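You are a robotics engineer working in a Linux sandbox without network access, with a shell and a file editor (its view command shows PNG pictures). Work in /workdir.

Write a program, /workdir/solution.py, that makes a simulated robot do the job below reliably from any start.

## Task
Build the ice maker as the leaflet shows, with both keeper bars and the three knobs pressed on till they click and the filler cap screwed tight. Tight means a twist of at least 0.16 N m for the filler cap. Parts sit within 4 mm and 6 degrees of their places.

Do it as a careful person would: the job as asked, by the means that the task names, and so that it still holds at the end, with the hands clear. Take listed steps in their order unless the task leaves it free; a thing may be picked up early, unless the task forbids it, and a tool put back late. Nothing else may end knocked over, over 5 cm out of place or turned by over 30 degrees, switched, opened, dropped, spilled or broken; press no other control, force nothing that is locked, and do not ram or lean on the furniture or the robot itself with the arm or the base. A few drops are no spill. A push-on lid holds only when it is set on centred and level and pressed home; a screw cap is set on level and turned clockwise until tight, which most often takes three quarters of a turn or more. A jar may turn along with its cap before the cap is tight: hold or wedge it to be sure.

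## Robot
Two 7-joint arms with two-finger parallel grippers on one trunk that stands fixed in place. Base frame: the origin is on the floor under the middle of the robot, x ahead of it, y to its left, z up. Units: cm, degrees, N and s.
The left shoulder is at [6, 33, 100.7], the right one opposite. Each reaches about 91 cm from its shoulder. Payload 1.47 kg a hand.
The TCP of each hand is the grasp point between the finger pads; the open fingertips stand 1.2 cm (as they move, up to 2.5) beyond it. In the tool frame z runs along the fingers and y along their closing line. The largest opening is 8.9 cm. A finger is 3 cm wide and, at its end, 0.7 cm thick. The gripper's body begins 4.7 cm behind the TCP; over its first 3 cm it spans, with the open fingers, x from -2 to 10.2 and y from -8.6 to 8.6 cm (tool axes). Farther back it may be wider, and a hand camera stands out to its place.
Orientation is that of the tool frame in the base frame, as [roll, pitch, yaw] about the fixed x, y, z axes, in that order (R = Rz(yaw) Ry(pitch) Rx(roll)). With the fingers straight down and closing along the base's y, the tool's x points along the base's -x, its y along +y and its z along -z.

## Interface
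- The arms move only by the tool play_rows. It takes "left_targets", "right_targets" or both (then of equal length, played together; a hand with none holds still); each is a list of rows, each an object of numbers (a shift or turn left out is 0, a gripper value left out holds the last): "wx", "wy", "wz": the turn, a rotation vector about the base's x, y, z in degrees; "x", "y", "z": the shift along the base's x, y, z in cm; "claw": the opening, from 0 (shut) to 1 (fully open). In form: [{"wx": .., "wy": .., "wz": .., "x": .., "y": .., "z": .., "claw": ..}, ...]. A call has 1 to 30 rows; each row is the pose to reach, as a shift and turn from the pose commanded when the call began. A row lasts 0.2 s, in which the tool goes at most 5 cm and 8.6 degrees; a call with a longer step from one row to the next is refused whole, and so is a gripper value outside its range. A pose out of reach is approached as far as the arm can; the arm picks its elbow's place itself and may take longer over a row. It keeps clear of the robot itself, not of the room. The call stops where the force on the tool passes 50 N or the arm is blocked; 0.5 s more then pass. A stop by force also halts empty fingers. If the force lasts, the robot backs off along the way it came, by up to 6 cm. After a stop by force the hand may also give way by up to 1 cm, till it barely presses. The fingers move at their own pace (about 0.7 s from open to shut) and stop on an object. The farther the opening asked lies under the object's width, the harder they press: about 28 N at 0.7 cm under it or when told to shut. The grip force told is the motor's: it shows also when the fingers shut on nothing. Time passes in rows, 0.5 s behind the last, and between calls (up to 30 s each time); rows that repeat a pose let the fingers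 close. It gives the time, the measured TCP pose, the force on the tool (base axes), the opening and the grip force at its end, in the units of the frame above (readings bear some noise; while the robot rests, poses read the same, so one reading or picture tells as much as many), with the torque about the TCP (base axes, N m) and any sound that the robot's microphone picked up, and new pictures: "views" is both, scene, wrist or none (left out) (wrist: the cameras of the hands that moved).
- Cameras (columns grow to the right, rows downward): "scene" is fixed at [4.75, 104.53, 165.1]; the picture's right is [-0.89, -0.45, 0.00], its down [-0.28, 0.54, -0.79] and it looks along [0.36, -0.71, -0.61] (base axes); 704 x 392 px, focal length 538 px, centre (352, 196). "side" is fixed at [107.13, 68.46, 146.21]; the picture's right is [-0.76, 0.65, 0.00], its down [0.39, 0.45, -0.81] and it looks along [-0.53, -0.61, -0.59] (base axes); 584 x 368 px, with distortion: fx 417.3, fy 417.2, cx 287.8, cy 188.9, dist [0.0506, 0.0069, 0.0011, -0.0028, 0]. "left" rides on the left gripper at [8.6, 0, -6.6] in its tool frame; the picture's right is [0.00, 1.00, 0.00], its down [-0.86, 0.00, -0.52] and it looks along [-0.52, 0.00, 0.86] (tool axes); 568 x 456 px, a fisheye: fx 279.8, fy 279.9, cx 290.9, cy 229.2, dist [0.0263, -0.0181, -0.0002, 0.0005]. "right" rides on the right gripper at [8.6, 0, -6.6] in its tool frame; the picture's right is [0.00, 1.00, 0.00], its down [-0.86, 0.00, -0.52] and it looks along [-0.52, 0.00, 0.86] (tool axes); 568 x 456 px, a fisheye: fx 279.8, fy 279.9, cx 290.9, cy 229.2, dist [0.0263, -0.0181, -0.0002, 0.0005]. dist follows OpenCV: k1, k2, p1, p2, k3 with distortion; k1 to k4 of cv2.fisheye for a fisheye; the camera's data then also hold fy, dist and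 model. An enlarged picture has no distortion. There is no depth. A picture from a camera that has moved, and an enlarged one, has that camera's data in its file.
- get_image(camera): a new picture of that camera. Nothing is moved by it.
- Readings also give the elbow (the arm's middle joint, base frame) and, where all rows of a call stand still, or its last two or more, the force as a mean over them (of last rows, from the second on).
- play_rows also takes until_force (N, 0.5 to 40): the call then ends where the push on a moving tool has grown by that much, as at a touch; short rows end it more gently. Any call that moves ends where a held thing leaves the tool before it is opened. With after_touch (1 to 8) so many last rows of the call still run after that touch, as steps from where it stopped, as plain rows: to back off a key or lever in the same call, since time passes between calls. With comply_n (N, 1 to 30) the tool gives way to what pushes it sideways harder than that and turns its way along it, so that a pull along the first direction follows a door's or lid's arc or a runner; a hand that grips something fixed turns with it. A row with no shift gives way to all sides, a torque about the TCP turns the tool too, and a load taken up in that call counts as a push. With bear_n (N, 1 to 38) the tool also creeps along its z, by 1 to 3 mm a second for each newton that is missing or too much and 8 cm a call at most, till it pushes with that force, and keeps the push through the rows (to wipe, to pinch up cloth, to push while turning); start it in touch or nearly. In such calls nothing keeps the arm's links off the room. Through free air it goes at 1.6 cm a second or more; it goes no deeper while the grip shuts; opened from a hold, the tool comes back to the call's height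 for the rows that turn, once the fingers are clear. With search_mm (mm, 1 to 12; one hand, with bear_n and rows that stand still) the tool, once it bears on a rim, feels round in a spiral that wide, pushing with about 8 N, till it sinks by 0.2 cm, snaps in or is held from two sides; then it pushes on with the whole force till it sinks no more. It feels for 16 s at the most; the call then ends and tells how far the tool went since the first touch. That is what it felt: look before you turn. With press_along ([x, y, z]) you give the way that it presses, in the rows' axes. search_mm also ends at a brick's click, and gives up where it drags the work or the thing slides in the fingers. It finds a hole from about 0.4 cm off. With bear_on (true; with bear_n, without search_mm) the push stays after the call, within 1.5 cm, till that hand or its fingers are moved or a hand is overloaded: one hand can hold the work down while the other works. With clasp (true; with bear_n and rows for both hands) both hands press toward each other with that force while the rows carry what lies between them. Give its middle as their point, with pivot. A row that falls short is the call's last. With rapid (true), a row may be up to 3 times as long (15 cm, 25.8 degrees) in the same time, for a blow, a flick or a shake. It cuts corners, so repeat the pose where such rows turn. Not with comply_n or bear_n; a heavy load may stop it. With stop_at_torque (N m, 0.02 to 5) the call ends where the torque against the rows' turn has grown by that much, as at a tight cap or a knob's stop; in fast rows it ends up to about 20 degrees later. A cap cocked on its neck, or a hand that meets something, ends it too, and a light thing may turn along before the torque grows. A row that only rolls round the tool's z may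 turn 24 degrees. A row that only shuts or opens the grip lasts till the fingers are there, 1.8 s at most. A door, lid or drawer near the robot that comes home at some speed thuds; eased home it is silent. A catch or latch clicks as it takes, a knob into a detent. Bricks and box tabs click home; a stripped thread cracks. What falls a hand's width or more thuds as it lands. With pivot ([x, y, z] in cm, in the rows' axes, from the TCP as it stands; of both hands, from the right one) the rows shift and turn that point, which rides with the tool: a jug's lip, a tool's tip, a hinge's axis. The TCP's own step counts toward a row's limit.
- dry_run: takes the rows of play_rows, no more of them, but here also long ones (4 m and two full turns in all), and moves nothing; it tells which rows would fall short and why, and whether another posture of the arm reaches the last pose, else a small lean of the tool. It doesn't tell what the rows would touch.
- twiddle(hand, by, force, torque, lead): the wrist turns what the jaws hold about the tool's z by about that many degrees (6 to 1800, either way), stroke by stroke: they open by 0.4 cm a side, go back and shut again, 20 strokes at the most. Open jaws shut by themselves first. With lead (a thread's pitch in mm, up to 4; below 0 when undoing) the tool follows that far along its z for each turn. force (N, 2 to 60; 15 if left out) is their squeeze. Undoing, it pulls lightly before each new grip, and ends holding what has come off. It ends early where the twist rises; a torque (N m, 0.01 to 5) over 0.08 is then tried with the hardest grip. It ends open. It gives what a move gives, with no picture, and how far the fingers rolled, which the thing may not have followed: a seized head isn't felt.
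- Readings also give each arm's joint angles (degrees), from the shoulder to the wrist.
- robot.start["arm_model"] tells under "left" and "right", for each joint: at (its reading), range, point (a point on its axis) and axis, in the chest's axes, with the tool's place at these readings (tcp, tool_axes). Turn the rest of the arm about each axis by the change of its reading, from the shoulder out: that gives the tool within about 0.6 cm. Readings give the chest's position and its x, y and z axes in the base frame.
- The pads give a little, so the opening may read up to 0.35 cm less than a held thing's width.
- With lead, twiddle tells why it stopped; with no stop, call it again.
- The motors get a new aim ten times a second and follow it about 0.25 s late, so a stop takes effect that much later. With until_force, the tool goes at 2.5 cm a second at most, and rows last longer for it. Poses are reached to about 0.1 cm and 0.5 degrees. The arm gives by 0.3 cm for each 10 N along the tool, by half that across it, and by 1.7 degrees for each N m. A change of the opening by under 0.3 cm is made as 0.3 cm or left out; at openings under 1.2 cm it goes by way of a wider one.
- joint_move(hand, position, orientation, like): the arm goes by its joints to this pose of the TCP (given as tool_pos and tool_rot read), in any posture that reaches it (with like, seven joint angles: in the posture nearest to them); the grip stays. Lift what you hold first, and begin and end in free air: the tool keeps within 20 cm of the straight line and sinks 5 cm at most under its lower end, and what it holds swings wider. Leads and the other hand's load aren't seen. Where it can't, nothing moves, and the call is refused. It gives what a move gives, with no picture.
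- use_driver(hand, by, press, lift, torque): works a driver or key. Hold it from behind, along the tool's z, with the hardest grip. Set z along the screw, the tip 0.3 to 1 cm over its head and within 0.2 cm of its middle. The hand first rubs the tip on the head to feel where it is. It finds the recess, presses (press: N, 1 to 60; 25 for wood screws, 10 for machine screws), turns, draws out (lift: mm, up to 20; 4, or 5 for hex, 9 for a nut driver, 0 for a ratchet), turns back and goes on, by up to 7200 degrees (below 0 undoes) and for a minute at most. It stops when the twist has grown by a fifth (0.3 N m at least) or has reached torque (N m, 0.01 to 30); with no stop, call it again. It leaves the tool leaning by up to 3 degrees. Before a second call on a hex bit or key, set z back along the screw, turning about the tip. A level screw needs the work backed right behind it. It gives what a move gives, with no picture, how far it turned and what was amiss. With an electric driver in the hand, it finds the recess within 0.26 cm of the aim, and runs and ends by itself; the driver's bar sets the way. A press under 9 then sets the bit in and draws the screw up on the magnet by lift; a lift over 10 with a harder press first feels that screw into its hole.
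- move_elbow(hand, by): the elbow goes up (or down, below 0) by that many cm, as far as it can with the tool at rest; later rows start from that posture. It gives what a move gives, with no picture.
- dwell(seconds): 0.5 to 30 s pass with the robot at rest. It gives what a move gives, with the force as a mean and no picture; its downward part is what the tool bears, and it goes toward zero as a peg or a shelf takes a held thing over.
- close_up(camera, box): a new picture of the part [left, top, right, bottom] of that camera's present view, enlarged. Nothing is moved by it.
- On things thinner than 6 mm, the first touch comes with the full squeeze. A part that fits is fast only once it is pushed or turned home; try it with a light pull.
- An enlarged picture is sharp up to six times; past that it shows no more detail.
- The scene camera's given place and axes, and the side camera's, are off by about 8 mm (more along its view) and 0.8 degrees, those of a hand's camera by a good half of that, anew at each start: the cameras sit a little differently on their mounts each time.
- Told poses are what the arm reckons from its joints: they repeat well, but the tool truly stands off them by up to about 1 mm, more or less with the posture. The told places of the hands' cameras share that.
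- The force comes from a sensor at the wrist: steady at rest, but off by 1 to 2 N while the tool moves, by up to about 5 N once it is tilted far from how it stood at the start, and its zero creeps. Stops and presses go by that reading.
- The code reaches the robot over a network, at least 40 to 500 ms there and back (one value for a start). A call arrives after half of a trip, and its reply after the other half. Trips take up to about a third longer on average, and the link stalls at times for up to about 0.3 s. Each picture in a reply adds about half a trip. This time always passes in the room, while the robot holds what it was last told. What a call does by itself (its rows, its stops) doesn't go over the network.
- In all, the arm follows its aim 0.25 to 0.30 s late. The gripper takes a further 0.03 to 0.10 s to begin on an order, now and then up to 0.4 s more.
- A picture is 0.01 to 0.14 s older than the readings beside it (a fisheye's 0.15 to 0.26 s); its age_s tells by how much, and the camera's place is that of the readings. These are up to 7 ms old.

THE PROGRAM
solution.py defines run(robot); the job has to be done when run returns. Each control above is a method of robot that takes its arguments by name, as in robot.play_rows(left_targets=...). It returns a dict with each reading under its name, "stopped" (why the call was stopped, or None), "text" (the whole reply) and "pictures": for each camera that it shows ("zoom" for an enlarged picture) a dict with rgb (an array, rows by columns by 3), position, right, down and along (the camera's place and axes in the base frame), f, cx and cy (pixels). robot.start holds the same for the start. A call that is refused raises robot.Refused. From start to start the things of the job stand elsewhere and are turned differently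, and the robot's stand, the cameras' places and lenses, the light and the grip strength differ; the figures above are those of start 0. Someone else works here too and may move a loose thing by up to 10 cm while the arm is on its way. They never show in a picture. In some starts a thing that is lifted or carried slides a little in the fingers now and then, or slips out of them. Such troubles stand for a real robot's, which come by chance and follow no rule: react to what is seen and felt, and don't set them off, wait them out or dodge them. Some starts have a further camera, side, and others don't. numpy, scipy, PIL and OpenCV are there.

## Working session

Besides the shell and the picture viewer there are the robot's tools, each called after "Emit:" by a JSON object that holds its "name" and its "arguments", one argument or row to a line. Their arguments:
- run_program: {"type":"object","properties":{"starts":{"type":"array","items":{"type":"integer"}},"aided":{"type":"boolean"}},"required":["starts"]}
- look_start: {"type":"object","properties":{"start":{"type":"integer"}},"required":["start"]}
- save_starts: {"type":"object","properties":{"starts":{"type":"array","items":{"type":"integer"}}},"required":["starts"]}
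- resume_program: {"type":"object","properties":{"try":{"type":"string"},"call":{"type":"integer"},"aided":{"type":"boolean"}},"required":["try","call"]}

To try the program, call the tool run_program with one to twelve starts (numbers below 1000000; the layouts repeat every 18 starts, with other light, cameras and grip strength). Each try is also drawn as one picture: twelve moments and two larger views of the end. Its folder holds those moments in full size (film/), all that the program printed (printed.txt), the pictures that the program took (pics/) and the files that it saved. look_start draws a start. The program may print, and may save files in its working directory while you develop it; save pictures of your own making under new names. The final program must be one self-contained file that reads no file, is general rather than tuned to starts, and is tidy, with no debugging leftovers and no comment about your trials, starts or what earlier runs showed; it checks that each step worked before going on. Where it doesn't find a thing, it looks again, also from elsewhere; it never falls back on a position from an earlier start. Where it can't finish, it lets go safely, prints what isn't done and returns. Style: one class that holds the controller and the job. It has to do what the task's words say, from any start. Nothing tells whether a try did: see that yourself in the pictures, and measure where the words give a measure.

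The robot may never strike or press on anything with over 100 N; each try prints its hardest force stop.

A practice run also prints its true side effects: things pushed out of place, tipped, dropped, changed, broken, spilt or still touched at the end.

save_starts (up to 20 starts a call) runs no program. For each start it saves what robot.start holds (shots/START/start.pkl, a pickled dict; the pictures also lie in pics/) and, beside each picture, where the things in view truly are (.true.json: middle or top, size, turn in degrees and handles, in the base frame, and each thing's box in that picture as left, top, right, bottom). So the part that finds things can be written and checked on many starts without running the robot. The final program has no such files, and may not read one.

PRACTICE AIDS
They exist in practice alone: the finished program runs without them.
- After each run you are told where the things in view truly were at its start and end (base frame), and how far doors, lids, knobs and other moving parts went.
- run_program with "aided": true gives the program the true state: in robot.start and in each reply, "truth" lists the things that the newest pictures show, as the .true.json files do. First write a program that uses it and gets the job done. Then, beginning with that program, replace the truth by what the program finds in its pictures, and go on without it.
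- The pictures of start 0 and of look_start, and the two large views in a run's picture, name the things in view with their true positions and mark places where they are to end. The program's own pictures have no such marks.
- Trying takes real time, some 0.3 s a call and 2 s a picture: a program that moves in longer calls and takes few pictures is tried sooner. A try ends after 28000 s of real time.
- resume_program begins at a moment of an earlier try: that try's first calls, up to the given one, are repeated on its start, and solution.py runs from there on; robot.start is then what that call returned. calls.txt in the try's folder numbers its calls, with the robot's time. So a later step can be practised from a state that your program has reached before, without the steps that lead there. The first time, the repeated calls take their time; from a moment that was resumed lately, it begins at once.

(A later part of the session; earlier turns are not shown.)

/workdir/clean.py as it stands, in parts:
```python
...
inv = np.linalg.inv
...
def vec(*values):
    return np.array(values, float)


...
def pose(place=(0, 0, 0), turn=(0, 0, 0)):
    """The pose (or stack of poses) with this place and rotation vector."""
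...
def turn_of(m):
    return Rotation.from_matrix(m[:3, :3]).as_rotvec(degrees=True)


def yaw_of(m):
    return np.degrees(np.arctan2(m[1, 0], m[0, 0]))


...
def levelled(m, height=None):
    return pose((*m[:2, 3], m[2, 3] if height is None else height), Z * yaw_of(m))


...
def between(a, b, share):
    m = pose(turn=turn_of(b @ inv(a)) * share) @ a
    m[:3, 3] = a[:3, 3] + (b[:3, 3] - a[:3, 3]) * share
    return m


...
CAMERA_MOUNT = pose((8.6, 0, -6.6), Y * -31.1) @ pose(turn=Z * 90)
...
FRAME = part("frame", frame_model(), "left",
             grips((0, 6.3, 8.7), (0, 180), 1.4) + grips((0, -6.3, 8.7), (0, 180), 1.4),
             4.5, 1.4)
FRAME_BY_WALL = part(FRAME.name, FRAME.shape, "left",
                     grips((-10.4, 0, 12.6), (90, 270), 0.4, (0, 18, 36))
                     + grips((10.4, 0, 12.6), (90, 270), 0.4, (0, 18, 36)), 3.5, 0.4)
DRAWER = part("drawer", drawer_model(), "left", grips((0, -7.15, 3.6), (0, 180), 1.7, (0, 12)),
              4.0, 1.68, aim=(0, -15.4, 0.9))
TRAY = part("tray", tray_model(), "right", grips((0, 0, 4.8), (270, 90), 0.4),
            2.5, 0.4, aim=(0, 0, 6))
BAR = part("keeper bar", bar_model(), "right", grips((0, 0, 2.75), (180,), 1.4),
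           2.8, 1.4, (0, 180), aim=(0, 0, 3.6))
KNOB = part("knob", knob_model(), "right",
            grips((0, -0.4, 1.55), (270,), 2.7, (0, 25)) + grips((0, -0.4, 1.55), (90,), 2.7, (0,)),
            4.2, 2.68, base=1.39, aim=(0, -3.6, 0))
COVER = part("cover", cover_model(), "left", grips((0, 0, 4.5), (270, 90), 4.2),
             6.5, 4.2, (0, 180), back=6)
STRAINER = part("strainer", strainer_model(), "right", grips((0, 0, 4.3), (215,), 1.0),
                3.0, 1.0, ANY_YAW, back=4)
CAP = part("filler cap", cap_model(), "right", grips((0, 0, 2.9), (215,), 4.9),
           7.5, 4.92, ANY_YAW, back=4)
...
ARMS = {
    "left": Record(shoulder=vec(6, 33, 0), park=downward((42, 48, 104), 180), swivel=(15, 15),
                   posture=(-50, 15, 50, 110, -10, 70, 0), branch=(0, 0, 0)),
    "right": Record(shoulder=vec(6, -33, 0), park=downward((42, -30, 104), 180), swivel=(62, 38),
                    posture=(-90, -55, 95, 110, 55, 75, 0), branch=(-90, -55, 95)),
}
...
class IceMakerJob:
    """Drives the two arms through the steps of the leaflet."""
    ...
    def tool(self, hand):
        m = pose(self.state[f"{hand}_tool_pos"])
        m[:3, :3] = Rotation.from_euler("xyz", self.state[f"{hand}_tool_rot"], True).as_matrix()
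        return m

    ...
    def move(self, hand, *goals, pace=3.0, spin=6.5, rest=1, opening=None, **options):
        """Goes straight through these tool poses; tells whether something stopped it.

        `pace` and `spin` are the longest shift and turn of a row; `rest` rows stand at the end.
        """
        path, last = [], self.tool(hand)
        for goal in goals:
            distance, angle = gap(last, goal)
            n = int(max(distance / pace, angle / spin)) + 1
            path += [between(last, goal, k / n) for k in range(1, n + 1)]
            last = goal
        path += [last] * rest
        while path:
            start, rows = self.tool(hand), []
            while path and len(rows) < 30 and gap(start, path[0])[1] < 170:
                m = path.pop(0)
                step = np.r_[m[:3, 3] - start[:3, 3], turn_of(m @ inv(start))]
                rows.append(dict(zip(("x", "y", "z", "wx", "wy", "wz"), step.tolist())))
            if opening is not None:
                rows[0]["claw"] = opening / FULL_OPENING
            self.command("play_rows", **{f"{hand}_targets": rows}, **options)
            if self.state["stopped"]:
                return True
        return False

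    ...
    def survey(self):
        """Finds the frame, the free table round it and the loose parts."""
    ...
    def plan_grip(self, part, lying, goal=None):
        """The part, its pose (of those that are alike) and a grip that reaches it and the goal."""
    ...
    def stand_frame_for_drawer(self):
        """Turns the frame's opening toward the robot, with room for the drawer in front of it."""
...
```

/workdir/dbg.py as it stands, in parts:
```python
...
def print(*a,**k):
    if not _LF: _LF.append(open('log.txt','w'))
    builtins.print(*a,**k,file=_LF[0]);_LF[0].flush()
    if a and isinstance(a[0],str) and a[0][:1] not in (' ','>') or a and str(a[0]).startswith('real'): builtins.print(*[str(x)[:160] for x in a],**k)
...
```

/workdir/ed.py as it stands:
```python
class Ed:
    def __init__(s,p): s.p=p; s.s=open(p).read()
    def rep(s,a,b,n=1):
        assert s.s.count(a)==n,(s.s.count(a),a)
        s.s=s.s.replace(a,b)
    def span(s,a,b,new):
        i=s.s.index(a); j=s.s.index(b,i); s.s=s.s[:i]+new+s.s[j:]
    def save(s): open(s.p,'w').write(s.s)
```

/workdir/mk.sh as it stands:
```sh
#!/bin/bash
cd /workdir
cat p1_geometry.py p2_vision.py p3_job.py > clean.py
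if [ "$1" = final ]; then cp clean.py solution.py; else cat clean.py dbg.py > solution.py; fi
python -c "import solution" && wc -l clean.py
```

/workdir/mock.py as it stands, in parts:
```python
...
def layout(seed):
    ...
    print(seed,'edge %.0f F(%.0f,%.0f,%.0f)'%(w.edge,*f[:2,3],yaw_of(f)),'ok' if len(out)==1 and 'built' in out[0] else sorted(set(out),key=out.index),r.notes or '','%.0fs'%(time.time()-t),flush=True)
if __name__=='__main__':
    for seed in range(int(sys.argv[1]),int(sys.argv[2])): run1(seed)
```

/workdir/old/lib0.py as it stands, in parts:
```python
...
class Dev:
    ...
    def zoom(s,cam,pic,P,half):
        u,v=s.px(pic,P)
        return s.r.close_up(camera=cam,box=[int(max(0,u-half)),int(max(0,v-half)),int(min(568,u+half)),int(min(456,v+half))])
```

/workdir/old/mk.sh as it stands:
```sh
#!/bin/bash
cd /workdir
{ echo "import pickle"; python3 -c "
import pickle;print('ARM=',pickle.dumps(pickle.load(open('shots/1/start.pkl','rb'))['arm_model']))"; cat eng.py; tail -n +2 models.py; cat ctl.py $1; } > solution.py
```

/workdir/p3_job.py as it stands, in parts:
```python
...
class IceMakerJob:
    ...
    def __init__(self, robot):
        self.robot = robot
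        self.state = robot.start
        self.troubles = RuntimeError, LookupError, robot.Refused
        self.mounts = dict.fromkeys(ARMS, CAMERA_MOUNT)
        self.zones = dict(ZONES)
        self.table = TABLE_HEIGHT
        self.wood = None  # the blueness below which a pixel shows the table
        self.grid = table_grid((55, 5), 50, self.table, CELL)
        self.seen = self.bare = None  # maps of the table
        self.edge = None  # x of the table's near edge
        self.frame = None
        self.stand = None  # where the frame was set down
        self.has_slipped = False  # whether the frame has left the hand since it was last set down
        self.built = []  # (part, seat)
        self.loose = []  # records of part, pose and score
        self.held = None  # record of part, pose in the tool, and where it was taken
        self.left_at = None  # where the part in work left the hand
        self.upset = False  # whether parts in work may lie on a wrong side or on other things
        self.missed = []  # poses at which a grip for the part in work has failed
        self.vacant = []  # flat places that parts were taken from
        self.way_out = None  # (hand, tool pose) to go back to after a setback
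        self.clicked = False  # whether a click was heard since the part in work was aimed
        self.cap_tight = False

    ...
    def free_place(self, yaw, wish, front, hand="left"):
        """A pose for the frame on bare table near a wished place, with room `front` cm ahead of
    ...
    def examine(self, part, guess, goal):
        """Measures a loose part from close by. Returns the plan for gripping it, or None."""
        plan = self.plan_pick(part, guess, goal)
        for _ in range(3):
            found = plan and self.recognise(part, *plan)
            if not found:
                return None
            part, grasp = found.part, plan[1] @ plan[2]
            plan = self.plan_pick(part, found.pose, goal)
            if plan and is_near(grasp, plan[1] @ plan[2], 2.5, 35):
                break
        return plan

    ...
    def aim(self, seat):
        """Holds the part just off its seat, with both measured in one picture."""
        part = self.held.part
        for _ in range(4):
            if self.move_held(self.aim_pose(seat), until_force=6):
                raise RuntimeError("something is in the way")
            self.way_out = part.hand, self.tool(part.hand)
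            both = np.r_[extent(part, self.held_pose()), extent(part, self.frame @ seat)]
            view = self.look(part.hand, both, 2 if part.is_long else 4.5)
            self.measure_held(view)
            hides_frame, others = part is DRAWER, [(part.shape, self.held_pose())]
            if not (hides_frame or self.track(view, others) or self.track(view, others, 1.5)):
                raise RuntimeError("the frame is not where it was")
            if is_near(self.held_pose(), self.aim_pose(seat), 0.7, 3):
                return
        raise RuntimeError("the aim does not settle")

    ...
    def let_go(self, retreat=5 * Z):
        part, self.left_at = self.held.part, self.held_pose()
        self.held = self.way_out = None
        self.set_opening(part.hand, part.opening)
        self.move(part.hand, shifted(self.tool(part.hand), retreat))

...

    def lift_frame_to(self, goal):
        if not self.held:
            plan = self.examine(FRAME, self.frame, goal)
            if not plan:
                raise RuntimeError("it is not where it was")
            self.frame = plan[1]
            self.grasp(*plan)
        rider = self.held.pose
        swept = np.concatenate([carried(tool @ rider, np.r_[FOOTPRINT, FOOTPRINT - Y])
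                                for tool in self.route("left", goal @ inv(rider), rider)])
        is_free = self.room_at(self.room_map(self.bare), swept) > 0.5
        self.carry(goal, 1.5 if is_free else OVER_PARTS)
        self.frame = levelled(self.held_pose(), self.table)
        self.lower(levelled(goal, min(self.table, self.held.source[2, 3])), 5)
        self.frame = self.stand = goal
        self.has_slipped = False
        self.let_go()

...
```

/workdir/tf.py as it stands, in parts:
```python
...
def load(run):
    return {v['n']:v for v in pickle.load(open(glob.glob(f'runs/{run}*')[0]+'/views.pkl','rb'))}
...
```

```bash
cd /workdir && for s in 181 174 177 178; do echo $s; awk 'NR>1{printf "%s:%.1f%s ", $1,$2-p,($4=="play_rows"?"":substr($4,1,1))} {p=$2}' runs/035_start$s/calls.txt | tr ' ' '\n' | sed -n 205,315p | tr '\n' ' '; echo; done; grep -n -A14 "^ARMS" solution.py; grep -n -A10 "^def swivel" solution.py; grep -n "LEAST_SPAN =\|EASY_SPAN =\|WRIST =" solution.py; grep -h -i "blocked" runs/027_start12[135]/printed.txt | cut -c1-400 | head -4
```

```text
181
206:1.4 207:1.1 208:1.0 209:2.9 210:1.1 211:1.0 212:1.0 213:1.8 214:1.5 215:1.4 216:1.4 217:1.4 218:2.1 219:1.0 220:1.6 221:2.0j 222:1.7 223:0.1c 224:2.3 225:3.0 226:1.2 227:5.2 228:1.4 229:0.1c 230:3.4j 231:1.6 232:1.8 233:1.2 234:1.0 235:1.0 236:3.1 237:1.4 238:1.3 239:1.2 240:2.4 241:1.4 242:1.4 243:1.5 244:1.4 245:2.4 246:1.2 247:1.2 248:1.5 249:2.4j 250:1.8 251:0.1c 252:1.6 253:2.3j 254:1.6 255:0.1c 256:5.3 257:3.1 258:1.2 259:5.5 260:3.6 261:0.1c 262:1.7 263:2.1 264:1.0 265:1.0 266:1.0 267:3.0 268:1.5 269:1.2 270:1.3 271:2.2 272:1.5 273:1.4 274:1.4 275:2.0 276:1.3 277:1.3 278:1.6 279:1.6j 280:1.0 281:0.1c 282:1.3 283:2.2j 284:1.6 285:0.1c 286:5.1 287:3.0 288:1.2 289:5.5 290:3.6 291:0.1c 292:1.7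 293:1.9 294:1.0 295:1.0 296:1.0 297:3.1 298:1.0 299:1.3 300:1.2 301:2.2 302:1.5 303:1.4 304:1.8 305:1.2 306:1.3 307:1.6 308:1.4j 309:1.0 310:0.1c 311:1.3 312:1.9j 313:1.0 314:1.7 315:2.8j 316:1.5 
174
206:1.0 207:1.1 208:2.8 209:1.0 210:1.0 211:1.3 212:1.9 213:1.4 214:1.4 215:1.4 216:1.4 217:2.0 218:1.1 219:1.4 220:1.6j 221:1.6 222:0.1c 223:2.4 224:3.0 225:2.0 226:5.5 227:3.6 228:0.1c 229:4.2j 230:1.6 231:1.8 232:1.1 233:1.0 234:1.0 235:3.0 236:1.2 237:1.3 238:1.2 239:2.2 240:1.5 241:1.4 242:1.4 243:2.0 244:1.2 245:1.2 246:1.7 247:1.3j 248:1.0 249:0.1c 250:1.3 251:2.1j 252:1.7 253:0.1c 254:2.6 255:3.0 256:1.3 257:5.5 258:3.6 259:0.1c 260:1.7 261:2.0 262:1.1 263:1.0 264:1.0 265:3.1 266:1.0 267:1.3 268:1.2 269:2.6 270:1.4 271:1.4 272:1.9 273:1.2 274:1.2 275:1.6 276:1.4j 277:1.0 278:0.1c 279:1.3 280:1.9j 281:1.6 282:0.1c 283:2.4 284:3.1 285:1.2 286:5.5 287:3.6 288:0.1c 289:1.6 290:1.9 291:1.0 292:1.0 293:1.0 294:3.2 295:1.0 296:1.2 297:1.2 298:2.7 299:1.5 300:1.4 301:1.8 302:1.2 303:1.2 304:1.7 305:1.3j 306:1.0 307:0.1c 308:1.2 309:1.9j 310:1.1 311:1.7 312:2.4j 313:1.5 314:0.0c 315:1.7 316:3.0 
177
206:2.0 207:1.2 208:1.2 209:3.0 210:1.2 211:1.2 212:1.2 213:2.0 214:1.6 215:1.7 216:1.6 217:1.5 218:2.3 219:1.2 220:1.6 221:1.9j 222:1.8 223:0.2c 224:2.9 225:3.2 226:1.2 227:5.5 228:3.9 229:0.2c 230:4.5j 231:1.8 232:2.2 233:1.2 234:1.2 235:1.2 236:3.2 237:1.6 238:1.5 239:1.4 240:2.5 241:1.6 242:1.6 243:1.7 244:2.2 245:1.4 246:1.4 247:1.9 248:1.6j 249:1.2 250:0.3c 251:1.8 252:2.4j 253:1.8 254:0.3c 255:2.7 256:3.2 257:1.4 258:5.4 259:3.9 260:0.2c 261:1.9 262:2.0 263:1.3 264:1.2 265:1.2 266:3.2 267:2.0 268:1.4 269:1.9 270:2.7 271:1.7 272:1.6 273:1.6 274:2.2 275:1.4 276:1.4 277:1.9 278:1.6j 279:1.2 280:0.3c 281:1.7 282:2.3j 283:1.8 284:0.2c 285:2.7 286:3.2 287:1.8 288:5.5 289:3.7 290:0.3c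 291:1.9 292:2.0 293:1.2 294:1.2 295:1.2 296:3.2 297:1.7 298:1.4 299:1.4 300:2.3 301:1.6 302:1.7 303:1.6 304:2.2 305:1.4 306:1.4 307:1.8 308:1.6j 309:1.2 310:0.3c 311:1.7 312:2.7j 313:1.3 314:1.9 315:3.0j 316:1.8 
178
206:1.8 207:1.1 208:1.2 209:3.1 210:1.1 211:1.2 212:1.3 213:2.0 214:1.6 215:1.6 216:1.6 217:1.5 218:2.2 219:1.3 220:1.6 221:1.7j 222:1.8 223:0.2c 224:3.9 225:3.5 226:1.2 227:6.3 228:3.7 229:0.2c 230:4.5j 231:1.8 232:2.2 233:1.1 234:3.2 235:1.6 236:1.3 237:1.6 238:2.5 239:1.6 240:1.6 241:1.6 242:2.2 243:1.3 244:1.4 245:1.6 246:2.4j 247:1.2 248:0.2c 249:1.8 250:2.4j 251:1.8 252:0.2c 253:2.7 254:3.2 255:1.3 256:5.7 257:3.8 258:0.2c 259:1.9 260:2.0 261:1.2 262:1.2 263:1.1 264:3.2 265:1.2 266:1.4 267:1.3 268:2.5 269:1.6 270:1.6 271:1.5 272:2.2 273:1.4 274:1.3 275:1.8 276:1.5j 277:1.2 278:0.3c 279:1.4 280:2.4j 281:1.7 282:0.2c 283:2.7 284:3.2 285:1.4 286:5.6 287:3.8 288:0.2c 289:1.9 290:2.2 291:1.2 292:1.1 293:1.2 294:3.2 295:1.2 296:1.4 297:1.4 298:2.3 299:1.6 300:1.5 301:2.8 302:1.8 303:1.4 304:1.3 305:1.8 306:1.6j 307:1.7 308:0.2c 309:1.5 310:2.1j 311:1.2 312:1.8 313:3.0j 314:1.6 315:0.2c 316:1.7 
784:ARMS = {
785-    "left": Record(shoulder=vec(6, 33, 0), park=downward((42, 48, 104), 180), swivel=(15, 15),
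786-                   posture=(-50, 15, 50, 110, -10, 70, 0), branch=(0, 0, 0)),
787-    "right": Record(shoulder=vec(6, -33, 0), park=downward((42, -30, 104), 180), swivel=(62, 38),
788-                    posture=(-90, -55, 95, 110, 55, 75, 0), branch=(-90, -55, 95)),
789-}
790-ZONES = {"left": (-11, 70), "right": (-41, 29)}  # along y, clear of the wall and the parked hand
791-
792-
793-def outward(hand, tool):
794-    """The level way from the shoulder to the wrist."""
795-    return (carried(tool, -WRIST * Z) - ARMS[hand].shoulder) * (1, 1, 0)
796-
797-
798-def overreach(hand, places):
104:def swivel(joints):
105-    """How far (radians) the elbow is swung from upright round the line from shoulder to wrist."""
106-    along = unit(joints[4] - joints[0])
107-    up, elbow = unit(Z - along * along[2]), joints[3] - joints[0]
108-    return np.arctan2(elbow @ np.cross(up, along), elbow @ up)
109-
110-
111-# ---------------------------------------------------------------------------- part models
112-# An edge point is a row (place, tangent, bulge). With a bulge it stands for the outline of a
113-# rod of that radius round the place. A solid is a convex set of rows (normal, offset).
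114-
777:WRIST = 24.7  # behind the TCP
779:EASY_SPAN = 32, 66  # level distances from shoulder to wrist at which the arm works freely
780:LEAST_SPAN = 22  # under this one the arm folds and swings its elbow out
drawer: stopped in row 2 (left hand): the arm was blocked; the commanded pose is now the measured one
keeper bar: stopped in row 2 (right hand): the arm was blocked (forearm on something outside); the commanded pose is now the measured one
keeper bar: stopped (right hand): the arm was blocked (forearm on something outside); the commanded pose is now the measured one
```

```bash
cd /workdir && cat mock.py | head -60; cat > t173.py <<'E'
import json,pickle,glob
from clean import *
def pic(run,n):
    d=json.load(open(f'runs/{run}/pics/{n}_zoom.json'));d['rgb']=cv2.imread(f'runs/{run}/pics/{n}_zoom.png')[...,::-1].copy();return d
class R: 
    Refused=ValueError
    start=pickle.load(open('shots/11/start.pkl','rb')) if glob.glob('shots/11') else pickle.load(open(glob.glob('shots/*/start.pkl')[0],'rb'))
j=IceMakerJob(R());j.table=74.;j.edge=44.
print(j.zones)
for yaw in (96,-84):
  for dx in (-.6,-.3,0,.3,.6):
    m=pose((71.3+dx,6.6,74),Z*yaw)
    print(yaw,dx,[bool(j.plan_grip(FRAME,m,pose((64,y,74),Z*-90))) for y in (8,14,20)],bool(j.plan_grip(FRAME_BY_WALL,m)))
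E
python t173.py
```

```text
# kinematic mock of the whole job on random layouts: mock.py from to [-v]
import sys,pickle,io,contextlib,time,numpy as np,clean
from clean import *
ST=pickle.load(open('shots/12/start.pkl','rb'))
VERB='-v' in sys.argv
def layout(seed):
    r=np.random.default_rng(seed);edge=r.uniform(28,44.5);bx=edge+20;by=r.choice([-18,-23,-28]);W=[]
    odd=lambda y,p=.12:r.uniform(-180,180) if r.random()<p else y+r.normal()*2
    flip=lambda y,p=.2:y+180*(r.random()<p)+r.normal()*3
    add=lambda p,x,y,z,yaw:W.append(Record(part=p,pose=pose((x,y,z),Z*yaw),built=False))
    ty=r.uniform(30,42);tx=edge+21.5
    while True:
        f=pose((edge+r.uniform(18,28),r.uniform(2,17),74),Z*r.uniform(-180,180));ys=carried(f,FOOTPRINT)[:,1]
        if ys.max()<ty-13 and ys.min()>by+15.5: break
        ty+=.05;by-=.02
    W.append(Record(part=FRAME,pose=f,built=False))
    add(DRAWER,tx-9.5+r.normal()*1.5,ty+r.uniform(-2,8),74.8,r.choice([-90,-90,90,180])+r.normal()*9)
    add(COVER,tx+9.5,ty+r.normal()*2,74.8,r.choice([-90,-90,90,0])+r.normal()*6)
    while clearance(carried(inv(W[2].pose),extent(DRAWER,W[1].pose)*(1,1,0)+75.5*Z),COVER.shape.solids)<1: W[2].pose[0,3]+=.3;W[1].pose[0,3]-=.3
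    for k in (-1,0,1): add(TRAY,bx+8.1,by+8.8*k,74.8,flip(-90))
    add(BAR,bx-3.4,by,74.8,flip(-90));add(BAR,bx-7.6,by+r.choice([0,0,6,-6]),74.8,flip(-90))
    for k in (11.8,6.2,.6): add(KNOB,bx-13.8,by+k,76.19,odd(-90))
    add(STRAINER,bx-13.5,by-5,74.8,0);add(CAP,bx-13.5,by-11.4,74.8,0)
    return Record(things=W,edge=edge,boards=[(bx,by,17.2,14.5),(tx,ty,18.5,12.5)],rng=r)
class Robot:
    class Refused(Exception): pass
    def __init__(s,w):
        s.w=w;s.start=dict(ST);s.k=IceMakerJob.__new__(IceMakerJob);s.k.robot=s;s.k.state=ST;s.notes=[];s.job=None;s.n=0
        s.q={h:vec(*ST[h+'_joint angles']) for h in ARMS};s.o={h:8.9 for h in ARMS};s.hold={h:None for h in ARMS};s.turned=0;s.ctx=''
        s.start.update(s.reply())
    def T(s,h): return s.k.chain(h,s.q[h])[2]
    def reply(s,stopped=None,text=''):
        d={'stopped':stopped,'text':text,'chest position':ST['chest position']}
        for h in ARMS:
            t=s.T(h);d.update({h+'_tool_pos':t[:3,3].tolist(),h+'_tool_rot':Rotation.from_matrix(t[:3,:3]).as_euler('xyz',True).tolist(),h+'_gripper_width':s.o[h],h+'_joint angles':s.q[h].tolist(),h+'_contact_force':[0,0,0],h+'_torque':[0,0,.3*(s.turned>320 and s.o[h]<5)]})
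        return d
    def note(s,t):
        t=s.ctx+': '+t
        if not any(n[:len(s.ctx)+14]==t[:len(s.ctx)+14] for n in s.notes): s.notes.append(t)
        if VERB: print('   NOTE',t,file=sys.stderr)
    def ik(s,h,goal):
        lo,hi=np.transpose(ST['arm_model'][h]['range']);lo=lo+1.;hi=hi-1.;lo[3]=20;q=s.q[h].copy();start=s.T(h);d,a=gap(start,goal);n=int(max(d/2,a/6))+1
        for k in list(range(1,n+1))+[n]*6:
            g=between(start,goal,k/n);p,ax,t=s.k.chain(h,q);e=np.r_[(g-t)[:3,3]/100,np.radians(turn_of(g@inv(t)))]
            if k==n and norm(e)<1e-4: break
            Jm=np.r_[np.cross(ax,t[:3,3]-p).T/100,ax.T]
            for _ in range(3):
                dq=np.degrees(Jm.T@np.linalg.solve(Jm@Jm.T+1e-5*np.eye(6),e));bad=(q+dq<lo)|(q+dq>hi)
                if not bad.any(): break
                Jm[:,bad]=0
            q=np.clip(q+dq*min(1,20/(abs(dq).max()+1e-9)),lo,hi)
        s.q[h]=q
    def follow(s,h):
        if s.hold[h]:
            th,rel=s.hold[h];new=s.T(h)@rel
            if th.part is FRAME:
                for o in s.w.things:
                    if o.built: o.pose=new@inv(th.pose)@o.pose
            th.pose=new
    def collide(s,h):
{'left': (-11, 70), 'right': (-41, 29)}
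96 -0.6 [True, True, True] True
96 -0.3 [True, True, True] True
96 0 [True, True, True] True
96 0.3 [True, True, True] True
96 0.6 [True, True, True] True
-84 -0.6 [True, True, True] True
-84 -0.3 [True, True, True] True
-84 0 [True, True, True] True
-84 0.3 [True, True, True] True
-84 0.6 [True, True, True] True
```

```bash
cd /workdir && cp solution.py old/solution_035.py && cp p3_job.py old/p3_job_035.py && cat > solution.py <<'E'
def run(robot):
    print(robot.start["text"][:1500])
    for c in ("scene", "side"):
        try: robot.get_image(camera=c)
        except Exception as x: print(x)
E
```

```text
(no output)
```

Emit:
{"name": "resume_program", "arguments": {
  "try": "035_start181",
  "call": 227
}}

```text
start 181: the program ran to its end; ended at 414 s after 2 calls; force stops 0; side effects: ice knob0 is still touched; picture: runs/036_start181/film.png
truly, at the start (base frame, cm): ice maker frame middle [51.2, 10.7, 80.0], turned -25.0 degrees; ice drawer middle [41.3, 43.6, 77.0], turned 98.0 degrees; ice tray middle [58.1, -9.2, 76.5], turned -90.0 degrees; ice tray middle [58.1, -18.0, 76.5], turned -90.0 degrees; ice tray middle [58.2, -26.8, 76.5], turned -90.0 degrees; ice maker cover middle [59.6, 35.6, 76.8], turned -95.0 degrees; water strainer middle [36.5, -23.0, 76.3], turned -90.0 degrees; keeper bar middle [46.6, -18.0, 75.4], turned -90.0 degrees; keeper bar middle [42.4, -18.0, 75.4], turned -90.0 degrees; twist knob middle [36.2, -6.2, 76.2], turned -90.0 degrees; twist knob middle [36.2, -11.8, 76.2], turned -90.0 degrees; twist knob middle [36.2, -17.4, 76.2], turned -90.0 degrees; filler cap middle [35.0, -29.8, 76.3], turned -170.0 degrees; ice maker parts board middle [50.0, -18.0, 74.5], turned -90.0 degrees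; ice maker top board middle [50.7, 36.4, 74.4], turned -95.0 degrees; ice maker leaflet middle [83.5, 14.9, 87.3], turned -95.0 degrees
truly, at the end (base frame, cm): ice maker frame middle [42.9, 10.3, 80.0], turned 0.0 degrees; ice drawer middle [43.1, 9.6, 76.7], turned 0.0 degrees; ice tray middle [49.5, 9.2, 82.3], turned 0.0 degrees; ice tray middle [42.9, 9.2, 82.3], turned 0.0 degrees; ice tray middle [36.3, 9.2, 82.3], turned 0.0 degrees; ice maker cover middle [59.6, 35.6, 76.8], turned -95.0 degrees; water strainer middle [36.5, -23.0, 76.3], turned -90.0 degrees; keeper bar middle [42.9, 16.6, 83.8], turned 180.0 degrees; keeper bar middle [43.0, 4.0, 83.8], turned 180.0 degrees; twist knob middle [48.7, -2.9, 81.6], turned -4.0 degrees; twist knob middle [36.2, -11.8, 76.2], turned -90.0 degrees; twist knob middle [36.2, -17.4, 76.2], turned -90.0 degrees; filler cap middle [35.0, -29.8, 76.3], turned -170.0 degrees; ice maker parts board middle [50.0, -18.0, 74.5], turned -90.0 degrees; ice maker top board middle [50.7, 36.4, 74.4], turned -95.0 degrees; ice maker leaflet middle [83.5, 14.9, 87.3], turned -95.0 degrees
t: 413.7
left_tool_pos: [42.05, 47.94, 104.08]
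left_tool_rot: [179.9, 0.0, -0.1]
left_contact_force: [0.0, -0.2, -0.1]
left_torque: [0.01, -0.01, 0.01]
left_gripper_width: 4.48
left_grasp_force: 0.1
left_joint angles: [16.1, -21.1, -32.8, 122.2, -11.5, 76.0, -12.2]
left_elbow: [0.6, 37.49, 129.59]
right_tool_pos: [48.61, -4.41, 83.63]
right_tool_rot: [179.3, -24.9, 85.9]
right_contact_force: [0.3, -0.6, -0.4]
right_torque: [0.12, 0.03, 0.03]
right_gripper_width: 2.72
right_grasp_force: 28.1
right_joint angles: [-30.8, 24.6, 59.7, 131.4, 1.0, 22.7, -62.6]
right_elbow: [20.91, -36.59, 126.19]
right joints allow a turn about the tool's z of: [260.0, -160.0]
the right forearm leant on something, up to 43 N
chest position: [0.01, -0.02, 100.7]
chest axes: [[1.0, 0.0, -0.0001], [0.0, 1.0, 0.0001], [0.0001, -0.0001, 1.0]]
hardest press of base, trunk or arm so far: 41 N
stops so far: 1
stopped in row 19 (right hand): the arm was blocked (forearm on something outside); the commanded pose is now the measured one
```

Emit:
{"name": "save_starts", "arguments": {
  "starts": [173]
}}

```text
shots/173: start.pkl, pics/000_scene.true.json, pics/000_right.true.json, pics/000_left.true.json, pics/000_side.true.json
```

```bash
cd /workdir && cp old/solution_035.py solution.py && cat > t173.py <<'E'
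import json,pickle,glob
import clean
from clean import *
def pic(f):
    d=json.load(open(f));d['rgb']=cv2.imread(f.replace('json','png'))[...,::-1].copy();return d
class R:
    class Refused(Exception): pass
    def __init__(s):
        s.start=pickle.load(open('shots/173/start.pkl','rb'));s.st=dict(s.start,stopped=None,text='');s.pics=sorted(glob.glob('runs/035_start173/pics/*zoom.json'))
    def put(s,h,m):
        s.st=dict(s.st);s.st[h+'_tool_pos']=m[:3,3].tolist();s.st[h+'_tool_rot']=Rotation.from_matrix(m[:3,:3]).as_euler('xyz',True).tolist()
    def joint_move(s,hand,position,orientation,like):
        s.st=dict(s.st);s.st.update({hand+'_tool_pos':position,hand+'_tool_rot':orientation,hand+'_joint angles':like});return s.st
    def play_rows(s,**k):
        for h in ARMS:
            rows=k.get(h+'_targets')
            if rows:
                r=rows[-1];m=j.tool(h);n=pose(turn=vec(*[r.get(a,0) for a in('wx','wy','wz')]))@m;n[:3,3]=m[:3,3]+[r.get(a,0) for a in 'xyz'];s.put(h,n)
                for r in rows:
                    if 'claw' in r: s.st[h+'_gripper_width']=8.87*r['claw']
        return s.st
    def close_up(s,camera,box):
        p=pic(s.pics.pop(0));print('  pic at',p['position'],'mine',np.round((j.tool(camera)@CAMERA_MOUNT)[:3,3],1))
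        m=pose(p['position']);m[:3,:3]=Rotation.from_matrix(np.transpose([p['right'],p['down'],p['along']])).as_matrix();s.m=m
        return {'pictures':{'zoom':p}}
r=R();j=IceMakerJob(r)
mv=clean.make_view
clean.make_view=lambda p,tool,mount,o:mv(p,r.m@inv(CAMERA_MOUNT),mount,o)
pg=j.plan_grip
def plan_grip(part,lying,goal=None):
    p=pg(part,lying,goal);print('plan',part is FRAME,np.round(lying[:3,3],2),np.round(turn_of(lying),1),goal is not None and (np.round(goal[:3,3],1),round(yaw_of(goal))),bool(p));return p
j.plan_grip=plan_grip
j.grasp=lambda *a:exit('grasp')
r.pics=r.pics[:7]
j.survey();j.stand_frame_for_drawer()
E
python t173.py 2>&1 | tail -30
```

```text
  pic at [51.95, 7.95, 118.05] mine [ 52.   8. 118.]
  pic at [62.05, -0.01, 118.03] mine [ 62.   0. 118.]
  pic at [59.39, -7.36, 118.08] mine [ 59.5  -7.3 118. ]
  pic at [65.45, 34.01, 118.07] mine [ 65.5  34.  118. ]
plan True [70.64  6.66 74.  ] [ 0.   0.  95.7] (array([68.5,  6. , 74. ]), -106) True
plan True [70.64  6.66 74.  ] [ 0.   0.  95.7] (array([68.5,  6. , 74. ]), -106) True
  pic at [76.96, 6.11, 99.62] mine [77.   6.1 99.6]
plan True [71.22  7.05 73.62] [-0.1 -0.2 95.8] (array([68.5,  6. , 74. ]), -106) False
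moving the frame: it is not where it was
  pic at [70.59, 6.66, 105.96] mine [ 70.6   6.7 106. ]
plan True [70.67  6.58 74.  ] [ 0.   0.  95.7] (array([68.5,  6. , 74. ]), -106) True
plan True [70.67  6.58 74.  ] [ 0.   0.  95.7] (array([68.5,  6. , 74. ]), -106) True
  pic at [77.05, 6.0, 99.68] mine [77.1  6.1 99.6]
plan True [71.18  7.05 73.6 ] [-0.1 -0.2 95.8] (array([68.5,  6. , 74. ]), -106) False
moving the frame: it is not where it was
moving the frame: pop from empty list
Traceback (most recent call last):
  File "/workdir/t173.py", line 35, in <module>
    j.survey();j.stand_frame_for_drawer()
               ~~~~~~~~~~~~~~~~~~~~~~~~^^
  File "/workdir/clean.py", line 1783, in stand_frame_for_drawer
    self.move_frame(-90, (max(55, self.edge + 20), 8), 14, "left")
    ~~~~~~~~~~~~~~~^^^^^^^^^^^^^^^^^^^^^^^^^^^^^^^^^^^^^^^^^^^^^^^
  File "/workdir/clean.py", line 1777, in move_frame
    self.attempts("left", "moving the frame", step)
    ~~~~~~~~~~~~~^^^^^^^^^^^^^^^^^^^^^^^^^^^^^^^^^^
  File "/workdir/clean.py", line 1708, in attempts
    raise RuntimeError(f"{what} has failed too often")
RuntimeError: moving the frame has failed too often
```

```bash
cd /workdir && ls runs/036_start181/pics | tail; python -c "
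import cv2,glob,numpy as np
f=sorted(glob.glob('runs/036_start181/pics/*.png'));f=[x for x in f if 'scene' in x or 'side' in x][-2:];print(f)
cv2.imwrite('m181.png',np.hstack([cv2.resize(cv2.imread(x),(880,500)) for x in f]))"; sed -n 60,140p mock.py | cut -c1-330; cat dbg.py | cut -c1-260 | head -50
```

```text
264_scene.json
264_scene.png
265_side.json
265_side.png
['runs/036_start181/pics/264_scene.png', 'runs/036_start181/pics/265_side.png']
    def collide(s,h):
        t=s.T(h);held=s.hold[h] and s.hold[h][0];pts=carried(t,hand_outline(s.o[h],s.o[h]))
        if pts[:,2].min()<74: s.note('hand under table')
        mine=extent(held.part,held.pose)[::2] if held else None
        for o in s.w.things:
            if o is held or (o.built and held and held.part is FRAME) or norm((o.pose-t)[:2,3])>32: continue
            sol=o.part.shape.solids+([box(-9.9,9.9,-6.5,6.5,0,4.3)] if o.part is DRAWER and not o.built and s.ctx!='push' else [])
            if s.ctx not in('grasp','press','push','cap','letgo') and clearance(carried(inv(o.pose),pts),sol)<-.15: s.note('%s hand hits %s'%(h,o.part.name))
            if held and s.ctx.startswith('carry') and clearance(carried(inv(o.pose),mine),sol)<-.1 and not s.ctx.endswith('!'): s.note('%s hits %s'%(held.part.name,o.part.name))
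        a,b=[s.k.chain(x,s.q[x])[0] for x in ARMS];A,B=[np.concatenate([np.linspace(c[3],c[5],5),np.linspace(c[5],s.T(x)[:3,3],4)[:-1]]) for c,x in ((a,'left'),(b,'right'))]
        d=norm(A[:,None]-B,axis=2).min()
        if d<13: s.note('arms near %.0f'%d)
    def claw(s,h,w):
        t=s.T(h)
        if w>1 or s.o[h]<.1 and w>0:
            if s.hold[h] and w>s.o[h]:
                th=s.hold[h][0];s.hold[h]=None;f=s.w.things[0].pose
                if th.part is FRAME: 
                    new=levelled(th.pose,74)
                    for o in s.w.things:
                        if o.built: o.pose=new@inv(th.pose)@o.pose
                    th.pose=new
                else:
                    seat=min(SEATS[th.part.name],key=lambda m:gap(f@m,th.pose)[0])
                    if gap(f@seat,th.pose)[0]<(11 if th.part is DRAWER else 1.5):
                        th.built=True;th.pose=f@(pose((0,-9.5,.2)) if th.part is DRAWER else seat)
                    else: th.pose=levelled(th.pose,74.8+th.part.base)
            if not s.hold[h]: s.o[h]=w
        elif not s.hold[h]:
            if s.ctx=='cap': s.o[h]=4.92;return
            s.o[h]=0
            if s.ctx=='grasp':
                th=min((o for o in s.w.things if o.part.name==s.want.name),key=lambda o:gap(o.pose,t)[0]);s.hold[h]=th,inv(t)@th.pose;s.want is th.part or s.note('HEMMED %s %s yaw %.0f'%(th.part.name,(inv(s.w.things[0].pose)@th.pose)[:3,3].round(1),yaw_of(th.pose)));s.o[h]=th.part.width
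    def play_rows(s,left_targets=None,right_targets=None,**kw):
        s.n+=1
        for h,rows in (('left',left_targets),('right',right_targets)):
            if not rows: continue
            t0=s.T(h);last=t0
            gs=[shifted(pose(t0[:3,3],[r.get(k,0) for k in('wx','wy','wz')])@shifted(t0,-t0[:3,3]),[r.get(k,0) for k in 'xyz']) for r in rows]
            for g in gs:
                d,a=gap(last,g);roll=a>1 and abs(unit(turn_of(g@inv(last)))@g[:3,2])>.99;last=g
                if d>5 or a>(24 if roll else 8.6): s.note('refused');raise s.Refused('long step')
            for r,g in zip(rows,gs):
                if 'claw' in r: s.claw(h,r['claw']*8.9)
                if not is_near(s.T(h),g,.005,.02):
                    s.ik(h,g);s.follow(h);s.collide(h)
                if s.ctx=='cap' and 'bear_n' in kw:
                    s.turned+=4
                    if s.turned>320 and 'stop_at_torque' in kw: return s.reply('tight')
                if not is_near(s.T(h),g,.5,2): s.note('short %s q%s at %s'%(h,s.q[h].round().astype(int).tolist(),g[:3,3].round(1)));break
            if VERB: print('  ',s.ctx,h,s.T(h)[:3,3].round(1),round(heading_of(s.T(h))),s.q[h].round(),file=sys.stderr)
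        if s.ctx=='push' and 'until_force' in kw: s.w.things[1].pose=s.w.things[0].pose@pose(.5*Z)
        return s.reply(text='heard: click' if s.ctx=='press' else '')
    def joint_move(s,hand,position,orientation,like):
        s.q[hand]=vec(*like);return s.reply()
class Job(IceMakerJob):
    def overview(s,*a,**k): return IceMakerJob.overview(s,*a,**k)
    def look(s,hand,points,margin): return Record(tool=s.tool(hand))
    def truth(s,part): return [Record(part=part,pose=t.pose@(pose(turn=Z*180) if part is FRAME and s.flip else pose()),score=1.2,key=None,tint=1) for t in s.robot.w.things if t.part is part and not t.built]
    def spot(s,view,part,regions,count): return s.truth(part)
    def measure(s,view,part,guess): return min(s.truth(part),key=lambda t:gap(t.pose,guess)[0],default=None)
    def in_view(s,view): return 0,0
    def faces_right(s,views):
        if s.flip and len(views)==4: s.flip=False;return False
        return True
    def chart(s,view):
        w=s.robot.w;g=s.grid;s.seen[:]=True;b=g[...,0]>w.edge
        for x,y,hx,hy in w.boards: b&=~((abs(g[...,0]-x)<hx)&(abs(g[...,1]-y)<hy))
        s.bare[:]=b&~s.covered(w.things[1].pose,10,7)
    def calibrate(s,hand,angles): return [s.view_frame(hand,*a) for a in angles]
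    def track(s,*a,**k): return True
    def find_frame(s,hand): pass
    def measure_held(s,view): pass
    def check_seat(s,*a): pass
def ctx(name,label):
    f=getattr(IceMakerJob,name)
    def g(s,*a,**k):
        old=s.robot.ctx;s.robot.ctx=label(s,*a) if callable(label) else label
        if name=='grasp': s.robot.want=a[0]
        try: return f(s,*a,**k)
        finally: s.robot.ctx=old


# ======================= DEV ONLY =======================
import pickle, time, functools
LOG=[];PICS=[];CNT=[0]
import builtins
_LF=[]
def print(*a,**k):
    if not _LF: _LF.append(open('log.txt','w'))
    builtins.print(*a,**k,file=_LF[0]);_LF[0].flush()
    if a and isinstance(a[0],str) and a[0][:1] not in (' ','>') or a and str(a[0]).startswith('real'): builtins.print(*[str(x)[:160] for x in a],**k)
NAMES={id(p.shape):p.name for p in (FRAME,DRAWER,TRAY,BAR,KNOB,COVER,STRAINER,CAP)}
NAMES.update({id(p.shape):p.name+n for p,n in zip(FALLEN,'Up Down 73 141 Side Over SideA SideB Side'.split())})
def _r(a,n=2): return np.round(np.array(a,float),n).tolist()
def _overlay(view,items):
    im=view.image.clip(0,255).astype(np.uint8).copy()
    for sh,m,others in items:
        i=visible_edges(view,sh,m,others)
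        if not len(i): continue
        P,T=outline(sh.edges[i],m,view.camera[:3,3]);sl=max(1.1,.04/pixel_size(view,m));n,d,w=nearest_edges(view,P,T,round(2*sl))
        for p,dd,ww in zip(project(view,P),d,w): cv2.circle(im,(int(p[0]*16),int(p[1]*16)),10,(0,255,0) if abs(dd)<sl and ww>.08 else (255,0,0),-1,cv2.LINE_8,4)
    return im[...,::-1]
_fit=fit
def fit(view,shape,guess,spread,others=(),axes=None):
    f=_fit(view,shape,guess,spread,others,axes);name=NAMES.get(id(shape),'asm')
    if f:
        if not hasattr(view,'best'): view.best={}
        k=(name,tuple((f.pose[:2,3]//4).tolist())) if view.wide else name
        if k not in view.best or f.score>view.best[k][0].score: view.best[k]=(f,shape,others)
        if not view.wide and not QUIET[0]: _pf(name,f,guess,view)
    elif not view.wide and not QUIET[0]: print('    fit',name,'None')
    return f
QUIET=[0]
def _pf(name,f,guess,view):
    print('    fit#%d %s at %s %s moved %s %s a%.2f n%d t%.2f k%s s%.2f'%(view.n,name,_r(f.pose[:3,3]),_r(turn_of(f.pose),1),_r(f.pose[:3,3]-guess[:3,3]),_r(turn_of(f.pose@inv(guess)),1),f.agreement,f.count,f.tint,None if f.key is None else round(f.key,2),f.sc
_mv=make_view
def make_view(picture,tool,mount,opening):
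    while len(PICS)>6: _flush(PICS.pop(0))
    v=_mv(picture,tool,mount,opening);CNT[0]+=1;v.n=CNT[0];v.wide=False;v.pic=picture;v.mount=mount;PICS.append(v);return v
def _flush(v):
    cv2.imwrite('f%03d.jpg'%v.n,_overlay(v,[(sh,f.pose,o) for f,sh,o in getattr(v,'best',{}).values() if not v.wide or f.agreement>.5]),[1,92])
    LOG.append(dict(n=v.n,pic=dict(v.pic,rgb=cv2.imencode('.png',v.pic['rgb'])[1]),tool=v.tool,mount=v.mount,opening=v.opening,truth=v.truth,hand=v.hand,frame=v.frame,held=v.held,built=v.built,left_at=v.left_at,wide=v.wide,best={k:f.pose for k,(f,_,_) in getat
class Proxy:
    def __init__(s,robot): s.r=robot;s.start=robot.start;s.Refused=robot.Refused;s.truth=None;s.n=0
    def __getattr__(s,name):
        def call(**kw):
            s.n+=1
            drop=name=='play_rows' and DROP[0] is not None
            if drop:
                key=[k for k in kw if k.endswith('targets')][0];rows=kw[key];k=2+int(DROP[0]*(len(rows)-2));rows=rows[:k+2];rows[min(k,len(rows)-1)]=dict(rows[min(k,len(rows)-1)],claw=DROP[1]);kw[key]=rows;DROP[0]=None
```

View /workdir/m181.png

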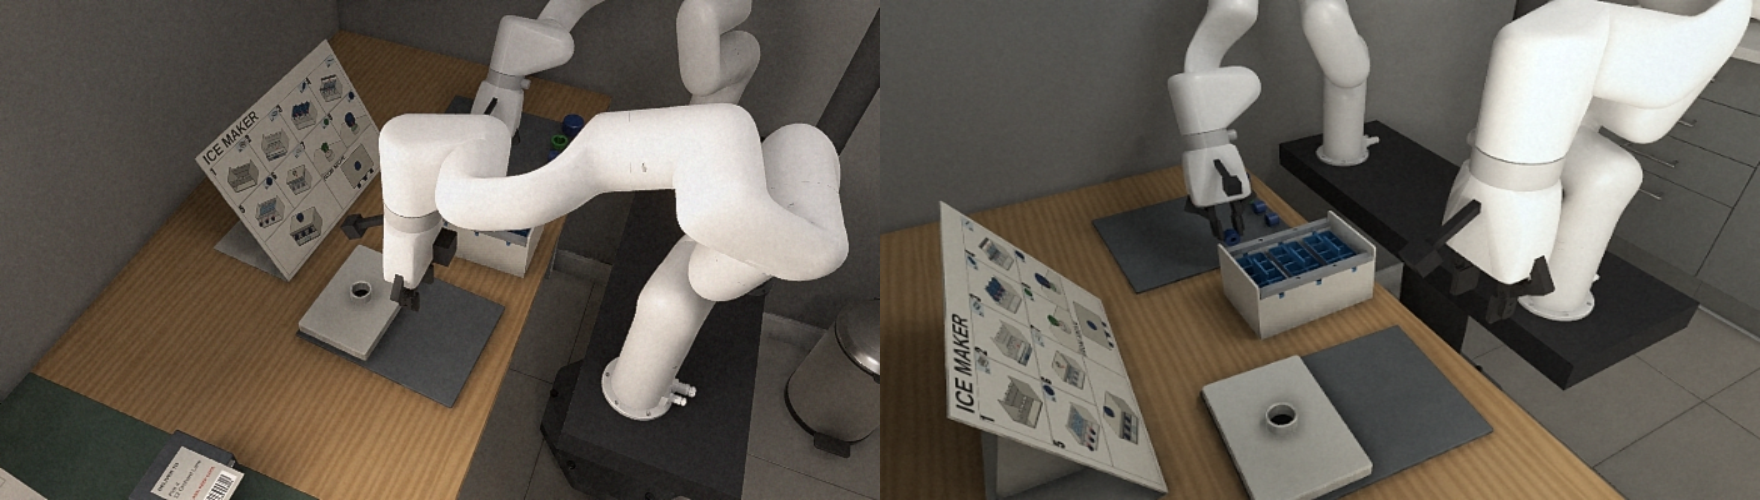

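```bash
cd /workdir; grep -l "leant" runs/03*/log.txt runs/029*/log.txt runs/028*/log.txt 2>/dev/null | head; grep -h -o "leant.\{0,60\}" runs/027*/log.txt | head -5; sed -n 140,175p mock.py | cut -c1-400; cat > t181.py <<'E'
import sys,re
src=open('mock.py').read();src=src[:src.index("if __name__") if "if __name__" in src else src.index("for seed in")]
exec(src)
def lay(edge=30,by=-18,fy=10.7,jit=0,seed=0):
    w=layout(seed);W=[];r=np.random.default_rng(seed);add=lambda p,x,y,z,yaw:W.append(Record(part=p,pose=pose((x,y,z),Z*yaw),built=False));bx=edge+20
    add(FRAME,edge+21.2,fy,74,-25);add(DRAWER,edge+11.3,fy+33,74.8,98);add(COVER,edge+29.6,fy+25,74.8,-95)
    for k in (-1,0,1): add(TRAY,bx+8.1,by+8.8*k,74.8,-90)
    add(BAR,bx-3.4,by,74.8,-90);add(BAR,bx-7.6,by,74.8,-90)
    for k in (11.8,6.2,.6): add(KNOB,bx-13.8,by+k,76.19,-90)
    add(STRAINER,bx-13.5,by-5,74.8,0);add(CAP,bx-13.5,by-11.4,74.8,0)
    return Record(things=W,edge=edge,boards=[(bx,by,17.2,14.5),(edge+20.7,fy+25.7,18.5,12.5)],rng=r)
E
grep -h -A3 "joint_move" runs/031_start147/log.txt | head -12 | cut -c1-260
```

```text
leant on something, up to 22 N', 'stopped in row 2 (left hand): t
leant on something, up to 44 N', 'hardest press of base, trunk or
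leant on something, up to 57 N', 'hardest press of base, trunk or
leant on something, up to 70 N', 'stopped in row 4 (right hand): 
leant on something, up to 56 N', 'hardest press of base, trunk or
        finally: s.robot.ctx=old
    setattr(Job,name,g)
for n,l in dict(grasp='grasp',press_home='press',push_drawer_home='push',screw_cap='cap',let_go='letgo',carry=lambda s,*a:'carry '+s.held.part.name,hover=lambda s,p,*a:'hover '+p.name,insert_knob='knob',insert_drawer='drawer',park='park',overview='overview',view_frame='viewframe').items(): ctx(n,l)
def run1(seed):
    w=layout(seed);r=Robot(w);j=Job(r);j.flip=w.rng.random()<.15
    clean.blueness=lambda im:np.zeros(1);Record.__class__
    def fit(view,shape,guess,*a,**k):
        return Record(pose=w.things[1].pose if shape is DRAWER.shape else guess,agreement=1,tint=1,score=1)
    clean.fit=fit;look=Job.look;Job.look=lambda s,h,*a:Record(tool=s.tool(h),image=None)
    o=io.StringIO();t=time.time()
    with contextlib.redirect_stdout(o): j.run()
    out=o.getvalue().strip().split('\n');f=layout(seed).things[0].pose
    print(seed,'edge %.0f F(%.0f,%.0f,%.0f)'%(w.edge,*f[:2,3],yaw_of(f)),'ok' if len(out)==1 and 'built' in out[0] else sorted(set(out),key=out.index),r.notes or '','%.0fs'%(time.time()-t),flush=True)
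if __name__=='__main__':
    for seed in range(int(sys.argv[1]),int(sys.argv[2])): run1(seed)
```

```bash
cd /workdir && python - <<'E'
from ed import Ed
e=Ed('p3_job.py')
e.rep('''            part, grasp = found.part, plan[1] @ plan[2]
''','''            part, grasp = found.part, plan[1] @ plan[2]
            if part is FRAME:
                self.frame = found.pose
''')
e.rep('''    def lift_frame_to(self, goal):
        if not self.held:
            plan = self.examine(FRAME, self.frame, goal)
            if not plan:
                raise RuntimeError("it is not where it was")
            self.frame = plan[1]
''','''    def lift_frame_to(self, goal):
        """Lifts the frame to a pose; tells whether one grip could reach both places."""
        if not self.held:
            plan = self.examine(FRAME, self.frame, goal)
            if not plan and self.plan_grip(FRAME, self.frame, goal):
                raise RuntimeError("it is not where it was")
            if not plan:
                self.frame = levelled(self.frame, self.table)
                return False
            self.frame = plan[1]
''')
e.rep('''        self.has_slipped = False
        self.let_go()
''','''        self.has_slipped = False
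        self.let_go()
        return True
''')
e.rep('''            for _ in range(3):
                if self.plan_grip(FRAME, self.frame, goal):
                    return self.lift_frame_to(goal)
                halfway = self.free_place(yaw_of(between(self.frame, goal, 0.5)), near, 0)
                if self.held or self.plan_grip(FRAME, self.frame, halfway):
                    self.lift_frame_to(halfway)
                else:
''','''            for _ in range(4):
                if self.plan_grip(FRAME, self.frame, goal) and self.lift_frame_to(goal):
                    return
                halfway = self.free_place(yaw_of(between(self.frame, goal, 0.5)), near, 0)
                if not self.lift_frame_to(halfway):
''')
e.save()
E
./mk.sh final; sed -i 's/r.pics=r.pics\[:7\]/r.pics=r.pics[:5]+[r.pics[6]]*3/' t173.py; python t173.py 2>&1 | tail -12
```

```text
1985 clean.py
  pic at [62.05, -0.01, 118.03] mine [ 62.   0. 118.]
  pic at [59.39, -7.36, 118.08] mine [ 59.5  -7.3 118. ]
  pic at [65.45, 34.01, 118.07] mine [ 65.5  34.  118. ]
plan True [70.64  6.66 74.  ] [ 0.   0.  95.7] (array([68.5,  6. , 74. ]), -106) True
plan True [70.64  6.66 74.  ] [ 0.   0.  95.7] (array([68.5,  6. , 74. ]), -106) True
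  pic at [76.96, 6.11, 99.62] mine [77.   6.1 99.6]
plan True [71.22  7.05 73.62] [-0.1 -0.2 95.8] (array([68.5,  6. , 74. ]), -106) False
plan True [71.22  7.05 73.62] [-0.1 -0.2 95.8] (array([68.5,  6. , 74. ]), -106) False
plan True [71.22  7.05 74.  ] [ 0.   0.  95.8] (array([57.5,  4. , 74. ]), 175) True
  pic at [77.05, 6.0, 99.68] mine [65.5  0.8 96.3]
plan True [71.18  7.05 73.6 ] [-0.1 -0.2 95.8] (array([57.5,  4. , 74. ]), 175) True
grasp
```

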